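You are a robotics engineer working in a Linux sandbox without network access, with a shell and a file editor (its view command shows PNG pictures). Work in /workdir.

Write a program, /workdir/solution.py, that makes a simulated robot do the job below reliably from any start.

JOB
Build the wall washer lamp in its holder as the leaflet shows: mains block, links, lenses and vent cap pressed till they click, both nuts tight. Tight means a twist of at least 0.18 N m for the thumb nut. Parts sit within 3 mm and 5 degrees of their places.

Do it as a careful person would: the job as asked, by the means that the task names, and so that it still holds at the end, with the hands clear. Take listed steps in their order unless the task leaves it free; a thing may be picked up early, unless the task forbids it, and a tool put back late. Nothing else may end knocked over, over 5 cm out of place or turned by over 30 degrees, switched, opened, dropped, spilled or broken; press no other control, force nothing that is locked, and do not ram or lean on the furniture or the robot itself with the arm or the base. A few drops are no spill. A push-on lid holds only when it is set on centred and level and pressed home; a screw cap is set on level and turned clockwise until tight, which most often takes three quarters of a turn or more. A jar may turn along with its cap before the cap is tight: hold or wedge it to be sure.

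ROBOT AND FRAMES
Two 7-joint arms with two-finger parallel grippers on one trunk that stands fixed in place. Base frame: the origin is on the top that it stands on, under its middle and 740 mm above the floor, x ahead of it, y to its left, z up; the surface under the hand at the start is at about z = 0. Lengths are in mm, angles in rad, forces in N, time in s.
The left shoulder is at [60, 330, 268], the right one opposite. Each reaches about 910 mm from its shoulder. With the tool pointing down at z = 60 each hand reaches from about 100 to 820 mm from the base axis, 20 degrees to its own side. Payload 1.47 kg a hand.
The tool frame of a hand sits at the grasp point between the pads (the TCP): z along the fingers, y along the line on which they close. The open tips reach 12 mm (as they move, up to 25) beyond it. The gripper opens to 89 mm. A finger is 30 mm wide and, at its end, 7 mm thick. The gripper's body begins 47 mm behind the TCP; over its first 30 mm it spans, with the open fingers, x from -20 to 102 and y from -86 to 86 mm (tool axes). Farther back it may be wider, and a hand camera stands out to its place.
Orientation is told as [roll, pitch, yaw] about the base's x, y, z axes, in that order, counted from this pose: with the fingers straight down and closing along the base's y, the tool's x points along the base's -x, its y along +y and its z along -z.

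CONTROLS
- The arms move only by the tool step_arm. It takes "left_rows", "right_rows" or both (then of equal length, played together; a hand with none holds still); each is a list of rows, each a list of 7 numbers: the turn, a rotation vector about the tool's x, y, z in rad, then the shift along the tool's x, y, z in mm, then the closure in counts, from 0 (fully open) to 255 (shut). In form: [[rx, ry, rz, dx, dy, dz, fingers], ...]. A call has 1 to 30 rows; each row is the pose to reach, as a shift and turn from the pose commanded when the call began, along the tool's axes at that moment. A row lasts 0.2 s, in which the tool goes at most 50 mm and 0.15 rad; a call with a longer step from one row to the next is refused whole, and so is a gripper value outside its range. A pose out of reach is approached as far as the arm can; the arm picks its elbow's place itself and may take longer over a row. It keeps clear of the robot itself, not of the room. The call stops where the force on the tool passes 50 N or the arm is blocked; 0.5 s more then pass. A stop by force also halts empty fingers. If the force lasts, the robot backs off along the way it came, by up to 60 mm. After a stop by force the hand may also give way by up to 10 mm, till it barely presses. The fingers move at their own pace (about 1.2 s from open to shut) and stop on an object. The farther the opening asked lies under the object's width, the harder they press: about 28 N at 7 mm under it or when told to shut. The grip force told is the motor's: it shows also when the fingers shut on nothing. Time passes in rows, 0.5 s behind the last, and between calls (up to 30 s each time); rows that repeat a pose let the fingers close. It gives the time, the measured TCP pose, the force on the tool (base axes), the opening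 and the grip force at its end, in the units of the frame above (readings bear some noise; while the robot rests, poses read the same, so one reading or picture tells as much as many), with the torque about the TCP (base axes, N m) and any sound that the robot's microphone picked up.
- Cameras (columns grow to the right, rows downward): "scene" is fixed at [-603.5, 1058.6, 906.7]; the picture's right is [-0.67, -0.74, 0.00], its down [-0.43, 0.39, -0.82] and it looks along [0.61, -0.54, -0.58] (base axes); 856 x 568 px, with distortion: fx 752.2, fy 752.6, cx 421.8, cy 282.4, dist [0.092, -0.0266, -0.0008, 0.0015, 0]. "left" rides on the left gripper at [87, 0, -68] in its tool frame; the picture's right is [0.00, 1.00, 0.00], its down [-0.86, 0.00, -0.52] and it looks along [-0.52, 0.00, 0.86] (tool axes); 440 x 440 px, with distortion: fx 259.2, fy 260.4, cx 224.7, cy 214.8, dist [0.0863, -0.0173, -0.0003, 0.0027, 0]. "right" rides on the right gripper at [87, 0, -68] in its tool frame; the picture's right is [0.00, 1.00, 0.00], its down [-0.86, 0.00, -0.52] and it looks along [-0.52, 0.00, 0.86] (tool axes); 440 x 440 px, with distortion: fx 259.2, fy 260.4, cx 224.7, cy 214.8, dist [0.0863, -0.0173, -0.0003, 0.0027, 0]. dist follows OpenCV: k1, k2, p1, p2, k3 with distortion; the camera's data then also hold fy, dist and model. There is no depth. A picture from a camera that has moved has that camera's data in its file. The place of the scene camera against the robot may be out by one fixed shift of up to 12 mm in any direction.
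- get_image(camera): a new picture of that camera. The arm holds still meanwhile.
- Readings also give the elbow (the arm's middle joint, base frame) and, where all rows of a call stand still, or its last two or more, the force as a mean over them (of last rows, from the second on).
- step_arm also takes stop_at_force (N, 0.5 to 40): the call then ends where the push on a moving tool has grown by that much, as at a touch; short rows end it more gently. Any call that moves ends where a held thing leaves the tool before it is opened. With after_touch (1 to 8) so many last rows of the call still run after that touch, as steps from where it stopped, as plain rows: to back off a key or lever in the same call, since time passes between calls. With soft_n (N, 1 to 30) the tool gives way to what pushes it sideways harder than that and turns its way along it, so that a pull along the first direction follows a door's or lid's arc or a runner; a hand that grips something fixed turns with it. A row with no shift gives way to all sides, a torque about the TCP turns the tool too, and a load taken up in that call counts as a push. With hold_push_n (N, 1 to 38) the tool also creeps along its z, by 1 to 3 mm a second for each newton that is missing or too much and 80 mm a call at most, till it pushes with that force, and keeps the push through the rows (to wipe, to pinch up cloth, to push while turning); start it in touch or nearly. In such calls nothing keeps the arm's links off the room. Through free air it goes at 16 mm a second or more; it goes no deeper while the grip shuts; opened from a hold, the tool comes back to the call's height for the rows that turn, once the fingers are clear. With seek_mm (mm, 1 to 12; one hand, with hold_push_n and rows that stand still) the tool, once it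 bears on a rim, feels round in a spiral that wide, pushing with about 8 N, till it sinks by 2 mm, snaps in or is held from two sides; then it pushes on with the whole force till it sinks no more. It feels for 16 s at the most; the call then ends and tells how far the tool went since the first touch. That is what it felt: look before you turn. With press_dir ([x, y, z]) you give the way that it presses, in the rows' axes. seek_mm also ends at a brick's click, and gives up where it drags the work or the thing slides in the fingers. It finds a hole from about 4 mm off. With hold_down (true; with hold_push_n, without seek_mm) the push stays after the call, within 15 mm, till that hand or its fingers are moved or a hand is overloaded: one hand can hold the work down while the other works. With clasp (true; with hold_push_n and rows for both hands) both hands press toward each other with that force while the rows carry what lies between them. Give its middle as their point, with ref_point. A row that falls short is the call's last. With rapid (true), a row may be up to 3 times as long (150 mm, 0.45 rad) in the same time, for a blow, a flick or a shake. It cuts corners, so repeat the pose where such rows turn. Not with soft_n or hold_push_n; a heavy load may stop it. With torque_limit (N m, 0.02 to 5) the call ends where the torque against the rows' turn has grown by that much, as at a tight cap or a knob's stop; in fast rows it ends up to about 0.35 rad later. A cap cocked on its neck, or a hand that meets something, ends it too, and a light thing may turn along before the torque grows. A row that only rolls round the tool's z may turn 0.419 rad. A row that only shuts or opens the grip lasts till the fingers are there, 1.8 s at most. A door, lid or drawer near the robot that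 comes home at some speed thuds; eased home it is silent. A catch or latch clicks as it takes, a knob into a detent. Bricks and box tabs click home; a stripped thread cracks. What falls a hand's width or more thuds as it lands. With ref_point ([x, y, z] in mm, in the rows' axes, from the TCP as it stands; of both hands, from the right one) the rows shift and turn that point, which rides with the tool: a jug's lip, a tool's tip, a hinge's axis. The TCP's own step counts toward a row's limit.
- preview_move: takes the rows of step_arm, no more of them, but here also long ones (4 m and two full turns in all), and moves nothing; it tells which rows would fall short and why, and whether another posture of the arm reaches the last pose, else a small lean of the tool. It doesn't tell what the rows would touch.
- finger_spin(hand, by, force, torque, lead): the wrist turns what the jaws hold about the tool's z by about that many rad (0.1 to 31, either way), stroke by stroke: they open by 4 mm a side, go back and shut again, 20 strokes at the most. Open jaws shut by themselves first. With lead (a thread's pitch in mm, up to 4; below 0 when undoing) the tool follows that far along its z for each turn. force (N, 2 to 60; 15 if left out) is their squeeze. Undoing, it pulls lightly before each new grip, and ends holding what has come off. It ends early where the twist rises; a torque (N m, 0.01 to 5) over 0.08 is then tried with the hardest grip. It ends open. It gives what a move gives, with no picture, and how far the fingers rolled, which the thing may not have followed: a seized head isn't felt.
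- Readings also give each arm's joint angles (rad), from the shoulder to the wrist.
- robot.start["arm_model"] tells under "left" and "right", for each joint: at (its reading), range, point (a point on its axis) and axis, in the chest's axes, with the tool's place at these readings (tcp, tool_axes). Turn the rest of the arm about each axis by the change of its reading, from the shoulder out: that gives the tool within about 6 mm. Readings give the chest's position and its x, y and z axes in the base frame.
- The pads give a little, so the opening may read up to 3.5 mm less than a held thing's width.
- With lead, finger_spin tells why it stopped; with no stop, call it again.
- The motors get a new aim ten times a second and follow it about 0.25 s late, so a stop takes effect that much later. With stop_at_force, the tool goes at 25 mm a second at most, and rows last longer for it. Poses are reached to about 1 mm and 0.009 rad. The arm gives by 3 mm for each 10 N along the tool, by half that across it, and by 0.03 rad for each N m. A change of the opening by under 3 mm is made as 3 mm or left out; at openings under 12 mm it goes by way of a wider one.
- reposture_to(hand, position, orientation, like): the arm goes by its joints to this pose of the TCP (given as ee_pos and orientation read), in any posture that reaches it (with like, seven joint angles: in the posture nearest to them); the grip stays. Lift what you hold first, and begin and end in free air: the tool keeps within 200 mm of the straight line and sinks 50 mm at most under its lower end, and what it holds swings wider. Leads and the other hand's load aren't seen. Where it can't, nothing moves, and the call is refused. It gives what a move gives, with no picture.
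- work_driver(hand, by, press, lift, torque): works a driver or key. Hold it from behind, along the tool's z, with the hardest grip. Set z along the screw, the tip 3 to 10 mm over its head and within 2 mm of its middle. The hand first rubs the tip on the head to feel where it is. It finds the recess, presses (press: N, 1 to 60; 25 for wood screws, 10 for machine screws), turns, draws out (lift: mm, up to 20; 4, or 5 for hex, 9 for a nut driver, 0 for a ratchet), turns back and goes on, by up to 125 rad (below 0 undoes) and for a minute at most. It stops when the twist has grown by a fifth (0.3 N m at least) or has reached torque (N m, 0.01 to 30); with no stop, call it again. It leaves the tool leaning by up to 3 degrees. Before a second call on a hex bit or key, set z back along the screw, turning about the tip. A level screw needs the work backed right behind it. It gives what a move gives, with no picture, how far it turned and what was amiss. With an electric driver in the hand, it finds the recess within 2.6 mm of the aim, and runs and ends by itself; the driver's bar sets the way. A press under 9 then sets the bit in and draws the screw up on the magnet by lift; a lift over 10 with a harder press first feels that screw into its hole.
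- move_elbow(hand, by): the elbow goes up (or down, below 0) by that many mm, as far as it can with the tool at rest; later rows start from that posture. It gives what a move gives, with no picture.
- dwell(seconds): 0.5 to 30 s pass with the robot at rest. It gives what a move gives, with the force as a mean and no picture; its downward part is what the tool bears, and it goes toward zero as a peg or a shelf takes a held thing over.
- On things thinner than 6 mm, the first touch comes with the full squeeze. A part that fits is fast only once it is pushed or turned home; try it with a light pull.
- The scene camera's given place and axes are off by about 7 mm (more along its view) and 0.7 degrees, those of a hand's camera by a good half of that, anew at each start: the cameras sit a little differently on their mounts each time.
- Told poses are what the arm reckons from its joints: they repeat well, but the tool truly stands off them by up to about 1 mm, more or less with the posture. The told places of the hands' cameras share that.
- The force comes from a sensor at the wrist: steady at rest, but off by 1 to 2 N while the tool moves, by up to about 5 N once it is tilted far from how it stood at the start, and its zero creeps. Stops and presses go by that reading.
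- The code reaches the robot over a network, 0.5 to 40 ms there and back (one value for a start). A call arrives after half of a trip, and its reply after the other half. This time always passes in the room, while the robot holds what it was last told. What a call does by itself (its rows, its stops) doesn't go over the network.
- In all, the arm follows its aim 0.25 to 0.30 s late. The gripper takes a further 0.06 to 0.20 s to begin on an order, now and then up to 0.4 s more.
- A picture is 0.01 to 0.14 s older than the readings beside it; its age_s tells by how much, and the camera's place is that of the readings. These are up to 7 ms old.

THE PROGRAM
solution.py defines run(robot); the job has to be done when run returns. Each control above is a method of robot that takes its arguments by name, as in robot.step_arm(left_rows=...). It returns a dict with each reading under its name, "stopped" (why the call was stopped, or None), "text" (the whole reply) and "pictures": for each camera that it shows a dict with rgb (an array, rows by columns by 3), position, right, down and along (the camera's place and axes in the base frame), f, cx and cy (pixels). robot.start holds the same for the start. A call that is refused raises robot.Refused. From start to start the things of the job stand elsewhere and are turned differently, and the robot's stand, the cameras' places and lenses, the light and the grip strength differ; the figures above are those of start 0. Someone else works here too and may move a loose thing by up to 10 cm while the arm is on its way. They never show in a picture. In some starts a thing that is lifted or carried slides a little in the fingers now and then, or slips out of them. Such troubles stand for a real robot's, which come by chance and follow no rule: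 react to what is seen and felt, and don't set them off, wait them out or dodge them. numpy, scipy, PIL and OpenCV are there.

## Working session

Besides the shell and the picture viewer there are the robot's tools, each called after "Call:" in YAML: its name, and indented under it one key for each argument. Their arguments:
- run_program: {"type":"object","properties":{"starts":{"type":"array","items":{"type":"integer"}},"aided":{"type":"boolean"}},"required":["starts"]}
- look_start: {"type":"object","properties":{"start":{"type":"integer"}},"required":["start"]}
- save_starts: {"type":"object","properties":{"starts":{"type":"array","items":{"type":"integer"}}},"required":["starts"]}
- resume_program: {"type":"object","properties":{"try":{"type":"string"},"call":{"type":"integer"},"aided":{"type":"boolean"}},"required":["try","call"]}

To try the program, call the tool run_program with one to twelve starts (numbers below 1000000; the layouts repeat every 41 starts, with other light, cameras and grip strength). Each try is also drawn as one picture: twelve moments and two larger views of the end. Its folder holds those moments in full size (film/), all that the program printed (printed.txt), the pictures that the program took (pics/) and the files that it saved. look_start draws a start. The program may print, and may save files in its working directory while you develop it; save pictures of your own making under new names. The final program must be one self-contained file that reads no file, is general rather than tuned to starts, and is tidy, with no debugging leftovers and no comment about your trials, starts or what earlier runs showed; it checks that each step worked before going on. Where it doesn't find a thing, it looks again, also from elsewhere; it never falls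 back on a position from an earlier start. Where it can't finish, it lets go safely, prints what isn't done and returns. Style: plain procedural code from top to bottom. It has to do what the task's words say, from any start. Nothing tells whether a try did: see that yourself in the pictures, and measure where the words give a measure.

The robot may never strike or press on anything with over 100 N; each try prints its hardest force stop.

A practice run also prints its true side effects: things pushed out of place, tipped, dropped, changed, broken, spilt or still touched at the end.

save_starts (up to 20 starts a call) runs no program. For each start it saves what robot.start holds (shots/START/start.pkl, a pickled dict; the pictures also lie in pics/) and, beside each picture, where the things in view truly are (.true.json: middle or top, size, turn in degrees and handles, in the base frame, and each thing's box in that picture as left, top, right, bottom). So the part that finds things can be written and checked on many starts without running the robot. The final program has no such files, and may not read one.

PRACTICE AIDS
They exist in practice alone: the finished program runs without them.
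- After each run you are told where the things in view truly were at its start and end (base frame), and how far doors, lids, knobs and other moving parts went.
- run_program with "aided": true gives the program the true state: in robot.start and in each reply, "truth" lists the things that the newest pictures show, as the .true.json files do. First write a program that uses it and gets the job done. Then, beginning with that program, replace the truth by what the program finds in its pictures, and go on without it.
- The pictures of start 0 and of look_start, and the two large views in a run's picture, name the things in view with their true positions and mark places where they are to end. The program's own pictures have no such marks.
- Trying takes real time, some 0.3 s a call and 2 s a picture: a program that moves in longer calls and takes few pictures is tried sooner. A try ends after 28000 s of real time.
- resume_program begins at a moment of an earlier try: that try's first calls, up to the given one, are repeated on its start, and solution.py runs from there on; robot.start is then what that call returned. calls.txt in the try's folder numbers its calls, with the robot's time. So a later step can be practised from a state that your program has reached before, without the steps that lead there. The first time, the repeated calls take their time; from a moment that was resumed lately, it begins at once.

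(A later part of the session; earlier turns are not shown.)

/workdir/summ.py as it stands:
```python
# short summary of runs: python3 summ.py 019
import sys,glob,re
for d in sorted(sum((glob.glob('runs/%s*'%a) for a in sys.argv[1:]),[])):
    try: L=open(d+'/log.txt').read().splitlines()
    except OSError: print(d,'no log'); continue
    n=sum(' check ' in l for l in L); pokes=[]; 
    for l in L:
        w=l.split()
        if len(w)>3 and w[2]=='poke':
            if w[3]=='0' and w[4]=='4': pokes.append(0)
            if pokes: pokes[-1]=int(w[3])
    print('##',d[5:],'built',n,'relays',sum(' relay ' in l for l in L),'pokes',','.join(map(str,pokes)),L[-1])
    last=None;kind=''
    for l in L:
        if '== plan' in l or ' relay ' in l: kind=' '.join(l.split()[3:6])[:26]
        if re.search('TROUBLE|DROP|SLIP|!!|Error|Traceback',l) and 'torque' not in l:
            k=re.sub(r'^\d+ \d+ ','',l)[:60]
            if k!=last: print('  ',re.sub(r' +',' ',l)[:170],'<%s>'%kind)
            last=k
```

```bash
cd /workdir && wc -l src/* && python3 summ.py 030
```

```text
  137 src/1_base.py
  293 src/2_vision.py
  101 src/3_room.py
  291 src/4_arm.py
  221 src/5_find.py
  167 src/6_look.py
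  437 src/7_pick.py
  276 src/8_build.py
 1923 total
## 030_start10 built 13 relays 4 pokes 0,0,0,0,0,0,0,0,0,0,0,0,0,13,0 1768 1114 end real 921
   103 158 hover 0 (0 0 0) 0 | off [-0.6 -0.2 -3.8] turn -0 tilt 1 SLIP <plan driver left>
   654 853 !! step_arm () stopped in row 6 (left hand): the arm was blocked (arm near the other arm); the commanded pose is now the measured one <plan reflector right>
   654 853 TROUBLE go stopped in row 6 (left hand): the arm was blocked (arm near the other arm); the commanded pose is now the measured one [ 0.47 -14.29 -43.65] <plan reflector right>
   928 1114 TROUBLE the left hand has no place to put the lens down <lens left [>
   1733 1114 TROUBLE FINAL the left hand has no place to put the lens down <lens left [>
## 030_start17 built 18 relays 4 pokes 0,0,0,0,0,0,0,0,0,0,0,0,0,0,0,0,0,0,2,0,0 1061 1740 end real 1247
   206 292 hover 0 (0 0 0) 0 | off [-0.3 -0.3 -3.3] turn 0 tilt 1 SLIP <plan red module>
   277 394 hover 0 (0 0 0) 0 | off [-0.9 -0.6 -3.6] turn -0 tilt 0 SLIP <plan green module>
   846 1135 !! step_arm () stopped in row 8 (left hand): the held thing left the tool; the commanded pose is now the measured one <plan nut left>
   846 1135 DROP nut [468.7 173.4 96.1] 17.30 stopped in row 8 (left hand): the held thing left the tool; the commanded pose is now the measured one <plan nut left>
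   846 1135 TROUBLE the nut left the fingers <plan nut left>
## 030_start19 built 18 relays 2 pokes 0,1,0,0,0,0,0,0,0,0,0,0,0,0,0,0,0,0,0 937 1559 end real 1145
## 030_start31 built 18 relays 6 pokes 0,0,0,0,0,0,0,0,0,0,0,0,0,0,0,0,0,0,0 1020 1682 end real 1149
## 030_start32 built 3 relays 2 pokes 0,0,0,0 1159 405 end real 579
   319 405 TROUBLE the right hand has no place to put the green module down <green module right>
   1124 405 TROUBLE FINAL the right hand has no place to put the green module down <green module right>
## 030_start34 built 18 relays 11 pokes 0,0,0,0,0,0,0,0,0,0,0,0,0,0,0,0,0,0 1211 1877 end real 1274
   255 361 TROUBLE no room for the fingers at the green module <green module right>
   273 372 TROUBLE the right hand has no free way <green module right>
   287 384 TROUBLE no room for the fingers at the green module <green module right>
   341 456 !! step_arm () stopped in row 4 (right hand): the held thing left the tool; the commanded pose is now the measured one <plan green module>
   341 456 DROP green module [270.2 293.4 82.8] 32.80 stopped in row 4 (right hand): the held thing left the tool; the commanded pose is now the measured one <plan green module>
   341 456 TROUBLE the green module left the fingers <plan green module>
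   796 1030 !! step_arm () stopped in row 4 (right hand): the held thing left the tool; the commanded pose is now the measured one <plan lens right>
   796 1030 DROP lens [ 456.7 -374.9 86.2] 28.40 stopped in row 4 (right hand): the held thing left the tool; the commanded pose is now the measured one <plan lens right>
   796 1030 TROUBLE the lens left the fingers <plan lens right>
   884 1140 looked lens [ 147.22 -283.25] (([ 147.44 -284.34] 180.00 1.00 | off [-0.6 0.3 0. ] turn 0 tilt 0 SLIP)) (1.00) <lens right [>
   884 1140 TROUBLE the lens lies otherwise than it seemed <lens right [>
   887 1142 looked lens [ 147.44 -284.34] (([ 147.74 -284.21] 180.00 1.00 | off [-0.3 0.2 0. ] turn 0 tilt 0 SLIP)) (1.00) <lens right [>
   897 1157 gripped 37.60 27.40 [-0.31 0.11 0.2 ] | off [-0.2 0.3 0. ] turn 0 tilt 0 SLIP <lens right [>
   913 1182 TROUBLE the lens lies otherwise than it seemed <lens right [>
## 030_start35 built 7 relays 2 pokes 0,0,0,0,0,0,0,0 527 730 end real 615
   373 515 TROUBLE the link is out of reach <plan link left>
   523 723 TROUBLE FINAL the link is out of reach <plan link right>
## 030_start4 built 18 relays 4 pokes 0,7,0,0,0,0,0,0,0,0,0,0,0,0,0,0,0,0,0,0,0 1054 1651 end real 1154
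   89 139 TROUBLE the driver lies otherwise than it seemed <plan driver right>
```

```bash
cd /workdir && cat src/1_base.py src/3_room.py src/4_arm.py
```

```text
"""Builds the wall washer lamp in its holder, in the order of the leaflet.

The hand cameras survey the bench and are calibrated on the coloured dots of
the lamp's base. Each part is then measured from close by, picked up, set on
its seat by touch, pressed or screwed home, and checked.

Poses are 4 x 4 matrices in the base frame (mm, rad). A part's frame lies at
the middle of its underside, with x along the lamp once it is built in. A
hand's frame lies at the TCP, with z up the wrist and x toward the camera. The
lamp's frame lies on the bench under the green dot, with x toward the blue dot.
"""
from functools import lru_cache
from itertools import chain, islice, product
from types import SimpleNamespace as Record

import cv2
import numpy as np
from scipy import ndimage
from scipy.optimize import least_squares
from scipy.spatial.transform import Rotation

PI = np.pi


class Failed(Exception):
    """A step did not work."""


# ---------------------------------------------------------------- geometry

def wrap(angle):
    return (angle + PI) % (2 * PI) - PI


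def frame(x=0.0, y=0.0, z=0.0, heading=0.0, tilt=0.0, roll=0.0):
    """The pose that is rolled about x, tilted about y, turned about z and then shifted."""
    (ch, ct, cr), (sh, st, sr) = np.cos([heading, tilt, roll]), np.sin([heading, tilt, roll])
    return np.array([[ch * ct, ch * st * sr - sh * cr, ch * st * cr + sh * sr, x],
                     [sh * ct, sh * st * sr + ch * cr, sh * st * cr - ch * sr, y],
                     [-st, ct * sr, ct * cr, z],
                     [0, 0, 0, 1]])


def inverse(pose):
    return np.linalg.inv(pose)


def place(pose, points):
    return np.asarray(points, float) @ pose[:3, :3].T + pose[:3, 3]


def heading_of(pose):
    return np.arctan2(pose[1, 0], pose[0, 0])


def tilt_of(pose):
    return -np.arcsin(np.clip(pose[2, 0], -1, 1))


def lean_of(pose):
    return np.arccos(np.clip(pose[2, 2], -1, 1))


def shifted(pose, x=0.0, y=0.0, z=0.0):
    return frame(x, y, z) @ pose


def distance(a, b):
    return np.linalg.norm(a[:2, 3] - b[:2, 3])


def disc(radius, z, x=0.0, y=0.0, count=32):
    angle = np.arange(count) * 2 * PI / count
    return np.c_[x + radius * np.cos(angle), y + radius * np.sin(angle), np.full(count, z)]


def oblong(length, width, z, x=0.0, y=0.0):
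    return np.array([[1, 1, 0], [-1, 1, 0], [-1, -1, 0], [1, -1, 0]]) * [length / 2, width / 2, 0] + [x, y, z]


def prism(outline, *levels):
    """A convex body from (size ..., z) levels of a disc or an oblong."""
    return np.vstack([outline(*level) for level in levels])


# ---------------------------------------------------------------- the lamp and its parts

PLATE, STUD_TOP, LAMP_MIDDLE = 24.0, 83.0, -43.0
DOTS = {"red": -62.0, "green": 0.0, "blue": 62.0}
STUDS = (-191.0, 105.0)
WINDOWS = [x - LAMP_MIDDLE for x in DOTS.values()]


def shape(colour, bodies, marks=(), under=(), turns=1, tipped=()):
    """Convex bodies, outlines on the top and on the underside, how many turns about z look alike
    (0: all), and the tilts and rolls in degrees at which the shape can rest besides upright."""
    points = np.vstack(bodies)
    rests = [frame(0, 0, 0, 0, *np.radians(angles)) for angles in tipped]
    rests = [shifted(rest, *-place(rest, points).mean(0)[:2], -place(rest, points)[:, 2].min()) for rest in rests]
    return Record(colour=colour, bodies=bodies, marks=[*marks, *(mark[::-1] for mark in under)], turns=turns, points=points,
                  rests=[frame()] + rests, height=points[:, 2].max(), radius=np.hypot(*points[:, :2].T).max())


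BOX_RESTS, ROUND_RESTS = [(0, 180), (0, 90), (-90, 0)], [(180, 0), (90, 0)]


def module_shape(colour):
    holes = [[disc(2.4, z, -18, 15), disc(2.4, z, 18, -15)] for z in (9, 0)]
    return shape(colour, [prism(oblong, (50, 42, 0), (50, 42, 9)), prism(disc, (10, 9), (10, 12), (8, 14))],
                 [disc(5.5, 14)] + holes[0], holes[1], 2, BOX_RESTS)


SHAPES = {
    "driver": shape("pale", [prism(oblong, (41, 40, 0, -4), (41, 40, 20.5, -4), (38, 37, 22, -4)),
                             prism(oblong, (8, 40, 0, 20.5), (8, 40, 9, 20.5))],
                    [oblong(6, 12, 9, 21)], [], 1, BOX_RESTS + [(0, -90)]),
    "mains block": shape("orange", [prism(oblong, (16, 36, 0), (16, 36, 17), (14, 34, 18))],
                         [disc(3, 18, 0, y) for y in (-11, 0, 11)], [disc(2.4, 0, 0, y) for y in (-11, 11)], 2, BOX_RESTS),
    "red module": module_shape("red"),
    "green module": module_shape("green"),
    "blue module": module_shape("blue"),
    "link": shape("yellow", [prism(oblong, (20, 16, 0), (20, 16, 13.2), (18.4, 14.4, 14))],
                  [oblong(4, 9, 14)], [oblong(4, 9, 0)], 2, BOX_RESTS),
    "reflector": shape("dark", [prism(disc, (19, 0), (19, 19.5), (18.5, 20))], [disc(16, 20)], [disc(11.7, 0)], 0, ROUND_RESTS),
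    "lens": shape("pale", [prism(disc, (19, 4), (19, 12)), prism(disc, (14.5, 0), (14.5, 4)),
                           prism(disc, (13, 12), (9, 14.4), (3, 16))], [], [], 0, ROUND_RESTS),
    "nut": shape("pale", [prism(disc, (12.7, 6), (12.7, 18)), prism(disc, (8, 0), (8, 6))],
                 [disc(4.1, 18)], [disc(8, 0)], 0, ROUND_RESTS + [(52, 0)]),
    "vent cap": shape("pale", [prism(disc, (11, 0), (11, 13), (8, 16))], [], [disc(5.6, 0)], 0, ROUND_RESTS),
    "cover": shape("plain", [prism(oblong, (320.5, 58, 0), (320.5, 58, 41.4)), prism(disc, (5, 41.4, -90), (5, 50.5, -90))],
                   [disc(15.4, 41.4, x) for x in WINDOWS] + [disc(4.2, 41.4, x) for x in (-148, 148)]),
    "pins": shape(None, [disc(1.8, 7, 0, y) for y in (-11, 11)]),
    "dot": shape(None, [disc(7.7, 0)]),
    "post": shape(None, [prism(oblong, (10, 16, 0), (10, 16, 9))]),
    "stud": shape(None, [disc(4, 0)]),
    "spigot": shape(None, [disc(5, 0)], [disc(2.45, 0)]),
}


# ---------------------------------------------------------------- obstacles

MAST_POLE = frame(z=95, tilt=-0.35)


def block(pose, length, width, height, rounding=0.0):
    """A box that stands on the pose, with its upright edges rounded."""
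    half = np.array([length, width, height]) / 2
    return Record(centre=place(pose, [0, 0, half[2]]), axes=pose[:3, :3], half=half, rounding=rounding,
                  extent=abs(pose[:3, :3]) @ half)


def pillar(pose, radius, height):
    return block(pose, 2 * radius, 2 * radius, height, radius)


def shape_blocks(form, pose):
    blocks = []
    for body in form.bodies:
        low, high = body.min(0), body.max(0)
        foot = pose @ frame(*(low + high)[:2] / 2, low[2])
        blocks.append(block(foot, *(high - low), (high - low)[0] / 2 if len(body) > 16 else 0.0))
    return blocks


def robot_blocks(arms):
    """The foot, plate and leaning pole of the mast, and the arms' columns with their flanges and plugs."""
    blocks = [pillar(frame(), 52, 75), block(frame(-25, 0, 70), 192, 64, 32), pillar(MAST_POLE, 27, 700)]
    for arm in arms:
        foot = frame(*arm.shoulder[:2])
        blocks += [pillar(foot, 48, 330), pillar(foot, 63, 12), block(foot @ frame(-60), 90, 60, 60)]
    return blocks


def lamp_blocks(lamp):
    return ([block(lamp @ frame(LAMP_MIDDLE), 356, 94, PLATE), block(lamp @ frame(LAMP_MIDDLE), 280, 42, PLATE + 18)]
            + [pillar(lamp @ frame(x), 7, STUD_TOP) for x in STUDS])


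def lamp_surface(bench):
    """The lamp as far as it is built, without its small pins and ridges."""
    blocks = [block(bench.lamp @ frame(LAMP_MIDDLE), 356, 94, 10), block(bench.lamp @ frame(LAMP_MIDDLE), 328, 66, PLATE)]
    blocks += [pillar(bench.lamp @ frame(x), 5, STUD_TOP) for x in STUDS]
    return blocks + [piece for part in bench.built for piece in shape_blocks(SHAPES[part.kind], part.pose)]


def low_obstacles(bench, besides=None):
    """The lamp as far as it is built, and the loose parts."""
    blocks = [] if bench.lamp is None else lamp_blocks(bench.lamp)
    for part in bench.built + bench.loose:
        if part is not besides:
            blocks += shape_blocks(SHAPES[part.kind], part.pose)
    return blocks


def gap(obstacles, points, enough=30.0):
    """The least distance from the points to the obstacles, negative inside one."""
    least, low, high = enough, points.min(0), points.max(0)
    for obstacle in obstacles:
        near, far = obstacle.centre - obstacle.extent - least, obstacle.centre + obstacle.extent + least
        if (far < low).any() or (near > high).any():
            continue
        close = points[((points > near) & (points < far)).all(1)]
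        if len(close):
            out = abs((close - obstacle.centre) @ obstacle.axes) - obstacle.half
            flat = out[:, :2] + obstacle.rounding
            side = np.hypot(*np.maximum(flat, 0).T) + np.minimum(flat.max(1), 0) - obstacle.rounding
            apart = np.hypot(np.maximum(side, 0), np.maximum(out[:, 2], 0)) + np.minimum(np.maximum(side, out[:, 2]), 0)
            least = min(least, apart.min())
            if least < 0:
                break
    return least


def box_surface(x, y, z, spacing):
    """Points on the faces of the box that spans the three ranges."""
    ticks = [np.linspace(low, high, int(np.ceil((high - low) / spacing)) + 1) for low, high in (x, y, z)]
    points = np.stack(np.meshgrid(*ticks), -1).reshape(-1, 3)
    return points[(points == [x[0], y[0], z[0]]).any(1) | (points == [x[1], y[1], z[1]]).any(1)]


def tip_length(opening):
    """How far the fingertips reach beyond the TCP."""
    return np.interp(opening, [0, 19, 33, 44, 54, 68, 88.8], [24.7, 25.1, 24.7, 23.8, 22.3, 19.3, 12.2])


@lru_cache(maxsize=None)
def hand_points(opening):
    """Points on the fingers, the gripper's body, the camera and the wrist, in the hand's frame."""
    half, tip = opening / 2, -tip_length(opening)
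    finger = np.vstack([box_surface((-15, 15), (half, half + 7), (tip, tip + 10), 7),
                        box_surface((-15, 15), (half, half + 13), (tip + 10, 20), 10),
                        *(box_surface((-16, 16), (half, min(half + out, 86)), (z, z + 12), 16)
                          for out, z in ((24, 20), (40, 32), (54, 44), (54, 62)))])
    body = np.vstack([box_surface((-21, 37), (-54, 54), (47, 77), 19), box_surface((-37, 37), (-54, 54), (77, 120), 19),
                      box_surface((-60, -37), (-30, 30), (80, 120), 20), box_surface((76, 110), (-14, 14), (64, 98), 12),
                      box_surface((37, 110), (-20, 20), (98, 125), 20),
                      *(disc(48, z, count=16) for z in range(130, 300, 28))])
    return np.vstack([finger, finger * [1, -1, 1], body])


# ---------------------------------------------------------------- moving the arms

WIDE_OPEN, TRAVEL_HEIGHT = 88.8, 56.0
CAMERA_AHEAD, CAMERA_UP, CAMERA_TILT = 87.0, 68.0, 0.545
UPPER_ARM, FOREARM, WRIST_OFFSET, HAND_LENGTH = 297.7, 351.2, 76.0, 247.0
TIGHTEST_FOLD, EASY_FOLD = 92.0, 138.0


def make_arm(bench, name, side):
    shoulder = np.add(bench.reply["chest position"], bench.reply["arm_model"][name]["point"][0])
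    return Record(bench=bench, name=name, side=side, shoulder=shoulder, mount=np.zeros(6),
                  opening=WIDE_OPEN, held=None, parked=False, dead_ends=[])


def reading(arm, name):
    return np.float64(arm.bench.reply[f"{arm.name}_{name}"])


def hand_pose(arm):
    roll, pitch, yaw = reading(arm, "orientation")
    return frame(*reading(arm, "ee_pos"), yaw, pitch, roll) @ frame(heading=PI)


def angles_of(pose):
    return Rotation.from_matrix(pose[:3, :3]).as_euler("ZYX")


def polar(arm, pose):
    """A hand's pose as bearing and distance from its arm's column, height, wrist turn, tilt and roll."""
    x, y = pose[:2, 3] - arm.shoulder[:2]
    heading, tilt, roll = angles_of(pose)
    bearing = np.arctan2(y, x)
    return np.array([bearing, np.hypot(x, y), pose[2, 3], wrap(heading - bearing), tilt, roll])


def from_polar(arm, bearing, radius, z, turn=0.0, tilt=0.0, roll=0.0):
    x, y = arm.shoulder[:2] + radius * np.array([np.cos(bearing), np.sin(bearing)])
    return frame(x, y, z, bearing + turn, tilt, roll)


def wrist_of(arm, pose):
    """From the shoulder to the wrist joint."""
    up = pose[:3, 2]
    top = pose[:3, 3] + HAND_LENGTH * up - arm.shoulder
    outward = top * [1, 1, 0] - up * (top[:2] @ up[:2])
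    return top - WRIST_OFFSET * outward / np.linalg.norm(outward)


def reach_left(arm, pose, fold=TIGHTEST_FOLD, width=WIDE_OPEN):
    """About how many mm the arm has to spare in this pose, with this width between the fingers; negative where it is
    out of reach, brings the wrist nearer to the shoulder than the fold, or comes too near the mast or a column."""
    wrist = wrist_of(arm, pose)
    span, wider = np.linalg.norm(wrist), min(width + 12, WIDE_OPEN)
    corners = [(width / 2 + 3, 7 - tip_length(width)), (wider / 2 + 3, 7 - tip_length(wider)), (0.3 * wider + 51, 50)]
    points = place(pose, [[0, 0, HAND_LENGTH]] + [[0, side * y, z] for y, z in corners for side in (1, -1)])
    mast = np.outer(np.maximum(points[:, 2] - 80, 0), MAST_POLE[:2, 2])
    column, other = arm.shoulder[:2], arm.shoulder[:2] * [1, -1]
    turn = wrap(heading_of(pose) - np.arctan2(*(pose[:2, 3] - column)[::-1]))
    line, posts = points[0, :2] - column, np.array([mast[0], other]) - column
    apart = np.linalg.norm(posts - np.clip(posts @ line / (line @ line), 0, 1)[:, None] * line, axis=1) - [80, 190]
    near = min(np.hypot(*(points[:, :2] - post)[1:].T).min() - radius for post, radius in ((mast, 69), (column, 87), (other, 87)))
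    return min(span - fold, 644 - span, np.hypot(*wrist[:2]) - 40, 150 * (2.6 - abs(turn)), *apart, 2 * near)


def easy_posture(arm, pose):
    """Joint angles near the pose with the elbow upright over the line to the hand."""
    wrist = wrist_of(arm, pose)
    span = np.linalg.norm(wrist)
    lift = np.arccos(np.clip((UPPER_ARM ** 2 + span ** 2 - FOREARM ** 2) / (2 * UPPER_ARM * span), -1, 1))
    bend = np.arccos(np.clip((span ** 2 - UPPER_ARM ** 2 - FOREARM ** 2) / (2 * UPPER_ARM * FOREARM), -1, 1))
    shoulder, elbow = np.arccos(wrist[2] / span) - lift - 0.177, bend + 0.4
    bearing, _, _, turn, _, _ = polar(arm, pose)
    return [-arm.side * bearing, shoulder, 0.0, elbow, 0.0, PI - shoulder - elbow, arm.side * turn]


def reposture(arm, pose):
    """Goes by the joints to a pose high above the bench. Returns whether the robot found a way."""
    orientation = angles_of(pose @ frame(heading=PI))[::-1]
    try:
        arm.bench.reply = arm.bench.robot.reposture_to(
            hand=arm.name, position=pose[:3, 3].tolist(), orientation=orientation.tolist(),
            like=[float(angle) for angle in easy_posture(arm, pose)])
    except arm.bench.robot.Refused:
        return False
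    return True


def has_hold(arm):
    return abs(reading(arm, "grip_width") - arm.held.width) < 4.5


def rows_to(arm, poses):
    closure = int(np.clip(round(255 * (1 - arm.opening / WIDE_OPEN)), 0, 255))
    steps = inverse(hand_pose(arm)) @ np.array(poses)
    turns = Rotation.from_matrix(steps[:, :3, :3]).as_rotvec()
    for before, turn in zip(turns, turns[1:]):
        if before @ turn < -2:
            turn *= 1 - 2 * PI / np.linalg.norm(turn)
    moves = np.c_[turns, steps[:, :3, 3]] * [1, -1, -1, 1, -1, -1]
    return {f"{arm.name}_rows": [move + [closure] for move in moves.tolist()]}


def can_follow(arm, poses):
    """Whether the robot itself expects the hand to get through these poses."""
    reply = arm.bench.robot.preview_move(**rows_to(arm, poses))
    if "fall short" in reply["text"]: note("preview", polar(arm, poses[-1]), reply["text"][-200:])  #dev
    return "fall short" not in reply["text"]


def play(arm, poses, **options):
    """Moves the hand through the poses, one row for each. Returns why it was stopped, if it was."""
    for first in range(0, len(poses), 22):
        reply = arm.bench.reply = arm.bench.robot.step_arm(**rows_to(arm, poses[first:first + 22]), **options)
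        arm.bench.heard += " ".join(line for line in reply["text"].splitlines() if line.startswith("heard"))
        if arm.held and not has_hold(arm):
            kind, arm.held, arm.bench.lost = arm.held.kind, None, hand_pose(arm)
            arm.bench.fallen.add(kind)
            note("DROP", kind, hand_pose(arm)[:3, 3], reading(arm, "grip_width"), reply["stopped"])  #dev
            raise Failed(f"the {kind} left the fingers")
        if reply["stopped"]:
            return reply["stopped"]
    return None


def set_opening(arm, opening):
    arm.opening = min(opening, WIDE_OPEN)
    play(arm, [hand_pose(arm)] * 2)


def turn_between(a, b):
    return np.arccos(np.clip((np.trace(a[:3, :3].T @ b[:3, :3]) - 1) / 2, -1, 1))


def arc(arm, start, end, bulge=0.0, stride=40.0):
    """Poses from start to end, a stride apart at most, that swing round the arm's column."""
    first, last = polar(arm, start), polar(arm, end)

    def at(parts):
        return [from_polar(arm, *(first + (last - first) * t + [0, bulge * np.sin(PI * t), 0, 0, 0, 0])) for t in parts]

    coarse = at(np.linspace(0, 1, 9))
    pace = max(max(np.linalg.norm(b[:3, 3] - a[:3, 3]) / stride, turn_between(a, b) / (0.13 * stride / 40))
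               for a, b in zip(coarse, coarse[1:]))
    steps = np.r_[0.5, np.ones(int(8 * pace)), 0.5]
    return at(np.cumsum(steps) / steps.sum())


def carried_points(arm):
    """Points on the hand and on what it holds, with the fingers anywhere on their way to the opening asked."""
    opening = reading(arm, "grip_width")
    if arm.held:
        hull = SHAPES[arm.held.kind].points
        return np.vstack([hand_points(round(opening)), place(arm.held.in_hand, box_surface(*zip(hull.min(0), hull.max(0)), 9))])
    openings = np.linspace(opening, arm.opening, int(np.ceil(abs(opening - arm.opening) / 30 - 0.1)) + 1)
    return np.vstack([hand_points(round(between)) for between in openings])


def is_free(bench, poses, points, room, besides=None):
    """Whether the points keep this much room from the bench and what lies on it, in all the poses."""
    cloud = np.vstack([place(pose, points) for pose in poses])
    return (cloud[:, 2].min() > room and gap(bench.tall, cloud, 1) > 0
            and gap(low_obstacles(bench, besides), cloud, room + 1) > room)


def at_least(pose, z):
    return shifted(pose, z=max(z - pose[2, 3], 0))


def drawn_back(pose):
    """A hand that leans toward its camera is drawn back along its fingers before it goes straight up."""
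    return pose @ frame(z=55 * (tilt_of(pose) > 0.15))


def free_ways(arm, goal):
    """Free ways to the goal, lowest first, as legs: back and up, round the column, down and in."""
    start, points = hand_pose(arm), carried_points(arm)
    out, back = drawn_back(start), drawn_back(goal)
    for level in min(out[2, 3], back[2, 3]) + np.r_[0:120:15, 120:390:45]:
        rise, fall = at_least(out, level), at_least(back, level)
        if gap(arm.bench.tall, place(fall, points), 1) < 0:
            return
        if min(place(pose, points)[:, 2].min() for pose in (rise, fall)) < TRAVEL_HEIGHT \
                or not is_free(arm.bench, [fall], points, 10):
            continue
        for bulge in (0, 70, -70, 140):
            poses = arc(arm, rise, fall, bulge, 18)
            spare = [reach_left(arm, pose, width=arm.opening) for pose in [rise] + poses]
            if min(spare) > min(spare[0], spare[-1], 0) - 4 and spare[-1] > -8 and is_free(arm.bench, poses, points, 10):
                yield [(start, out, 0), (out, rise, 0), (rise, fall, bulge), (fall, back, 0), (back, goal, 0)]


def go(arm, goal, onward=()):
    """Takes a free way to the goal after which the onward poses are in reach too. Returns whether it got there."""
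    for legs in islice(free_ways(arm, goal), 5):
        (_, out, _), (_, rise, _), swing, (fall, back, _), _ = legs
        poses = arc(arm, *swing)
        if can_follow(arm, [out, rise] + poses[::len(poses) // 16 + 1] + [fall, back, goal, *onward]):
            break
    else:
        return False
    for start, end, bulge in legs:
        if np.linalg.norm(end[:3, 3] - start[:3, 3]) > 0.5 or turn_between(start, end) > 0.01:
            stopped = play(arm, arc(arm, start, end, bulge, 30 if arm.held else 42) + [end])
            if stopped or np.linalg.norm(hand_pose(arm)[:3, 3] - end[:3, 3]) > 6:
                note("TROUBLE go", stopped, hand_pose(arm)[:3, 3] - end[:3, 3])  #dev
                return False
    return True


def straighten(arm, bearing):
    """Takes the hand high over the bench near this bearing, with the elbow over the line to it."""
    note("straighten", arm.name, reading(arm, "joint angles"))  #dev
    here, bearing = (arm.side * max(arm.side * angle, -1.1) for angle in (polar(arm, hand_pose(arm))[0], bearing))
    if not go(arm, from_polar(arm, here, 320, 330)):
        rise(arm, max(200 - hand_pose(arm)[2, 3], 1))
    for between in np.linspace(here, bearing, int(abs(bearing - here) / 1.3) + 2)[1:]:
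        reposture(arm, from_polar(arm, between, 320, 330))


def parking_pose(arm):
    return from_polar(arm, arm.side * 1.15, 320, 330)


def park(arm):
    if not arm.parked and (not go(arm, parking_pose(arm)) or abs(reading(arm, "joint angles")[2]) > 0.3):
        straighten(arm, arm.side * 1.15)
    arm.parked = True


def ruled_out(arm, pose, within):
    """Whether the arm has already failed to get to much the same pose."""
    return any(np.linalg.norm(pose[:3, 3] - other[:3, 3]) < within and turn_between(pose, other) < 0.12 for other in arm.dead_ends)


def reaches(arm, goal, *onward):
    """Takes the hand to the goal through free air, with the other arm out of the way. Returns whether it found a way."""
    for other in arm.bench.arms:
        if other is not arm:
            park(other)
    arm.parked = False
    bearing, radius = polar(arm, goal)[:2]
    askew = abs(reading(arm, "joint angles")[2]) + abs(bearing - polar(arm, hand_pose(arm))[0]) / 2
    if (radius > 240 or askew < 0.8 or arm.held) and go(arm, goal, onward):
        return True
    if askew > 0.3:
        straighten(arm, bearing)
        if go(arm, goal, onward):
            return True
    arm.dead_ends += [goal, *onward]
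    return False


def travel(arm, goal, *onward):
    if not reaches(arm, goal, *onward):
        raise Failed(f"the {arm.name} hand has no free way")


def settle(arm, goal, within=0.3, lever=40.0):
    """Corrects the hand's pose till it is off sideways by less than this, also at the lever's end."""
    for _ in range(5):
        pose = hand_pose(arm)
        tips = place(pose, [0, 0, -25]) - place(goal, [0, 0, -25])
        twist = lever * abs(wrap(heading_of(pose) - heading_of(goal)))
        if max(np.hypot(*tips[:2]), twist, abs(tips[2]) / 3, 25 * turn_between(pose, goal)) < within:
            return
        play(arm, [goal] * 2)


def height_over(arm, goal):
    return hand_pose(arm)[2, 3] - goal[2, 3]


def glide(arm, shift, force, stride):
    """Shifts the hand in a straight line, or till it touches something. Returns whether it did."""
    pose, count = hand_pose(arm), int(np.clip(np.ceil(np.linalg.norm(shift) / stride), 1, 22))
    return play(arm, [shifted(pose, *np.multiply(shift, k / count)) for k in range(1, count + 1)], stop_at_force=force) is not None


def lower(arm, depth, force=4.0, stride=1.0):
    return glide(arm, [0, 0, -depth], force, stride)


def rise(arm, height, stride=12.0):
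    pose = hand_pose(arm)
    play(arm, [shifted(pose, z=step) for step in np.linspace(0, height, int(np.ceil(height / stride)) + 1)[1:]])


def take_view(arm):
    return make_view(arm.bench.robot.get_image(camera=arm.name)["pictures"][arm.name], arm.mount)
```

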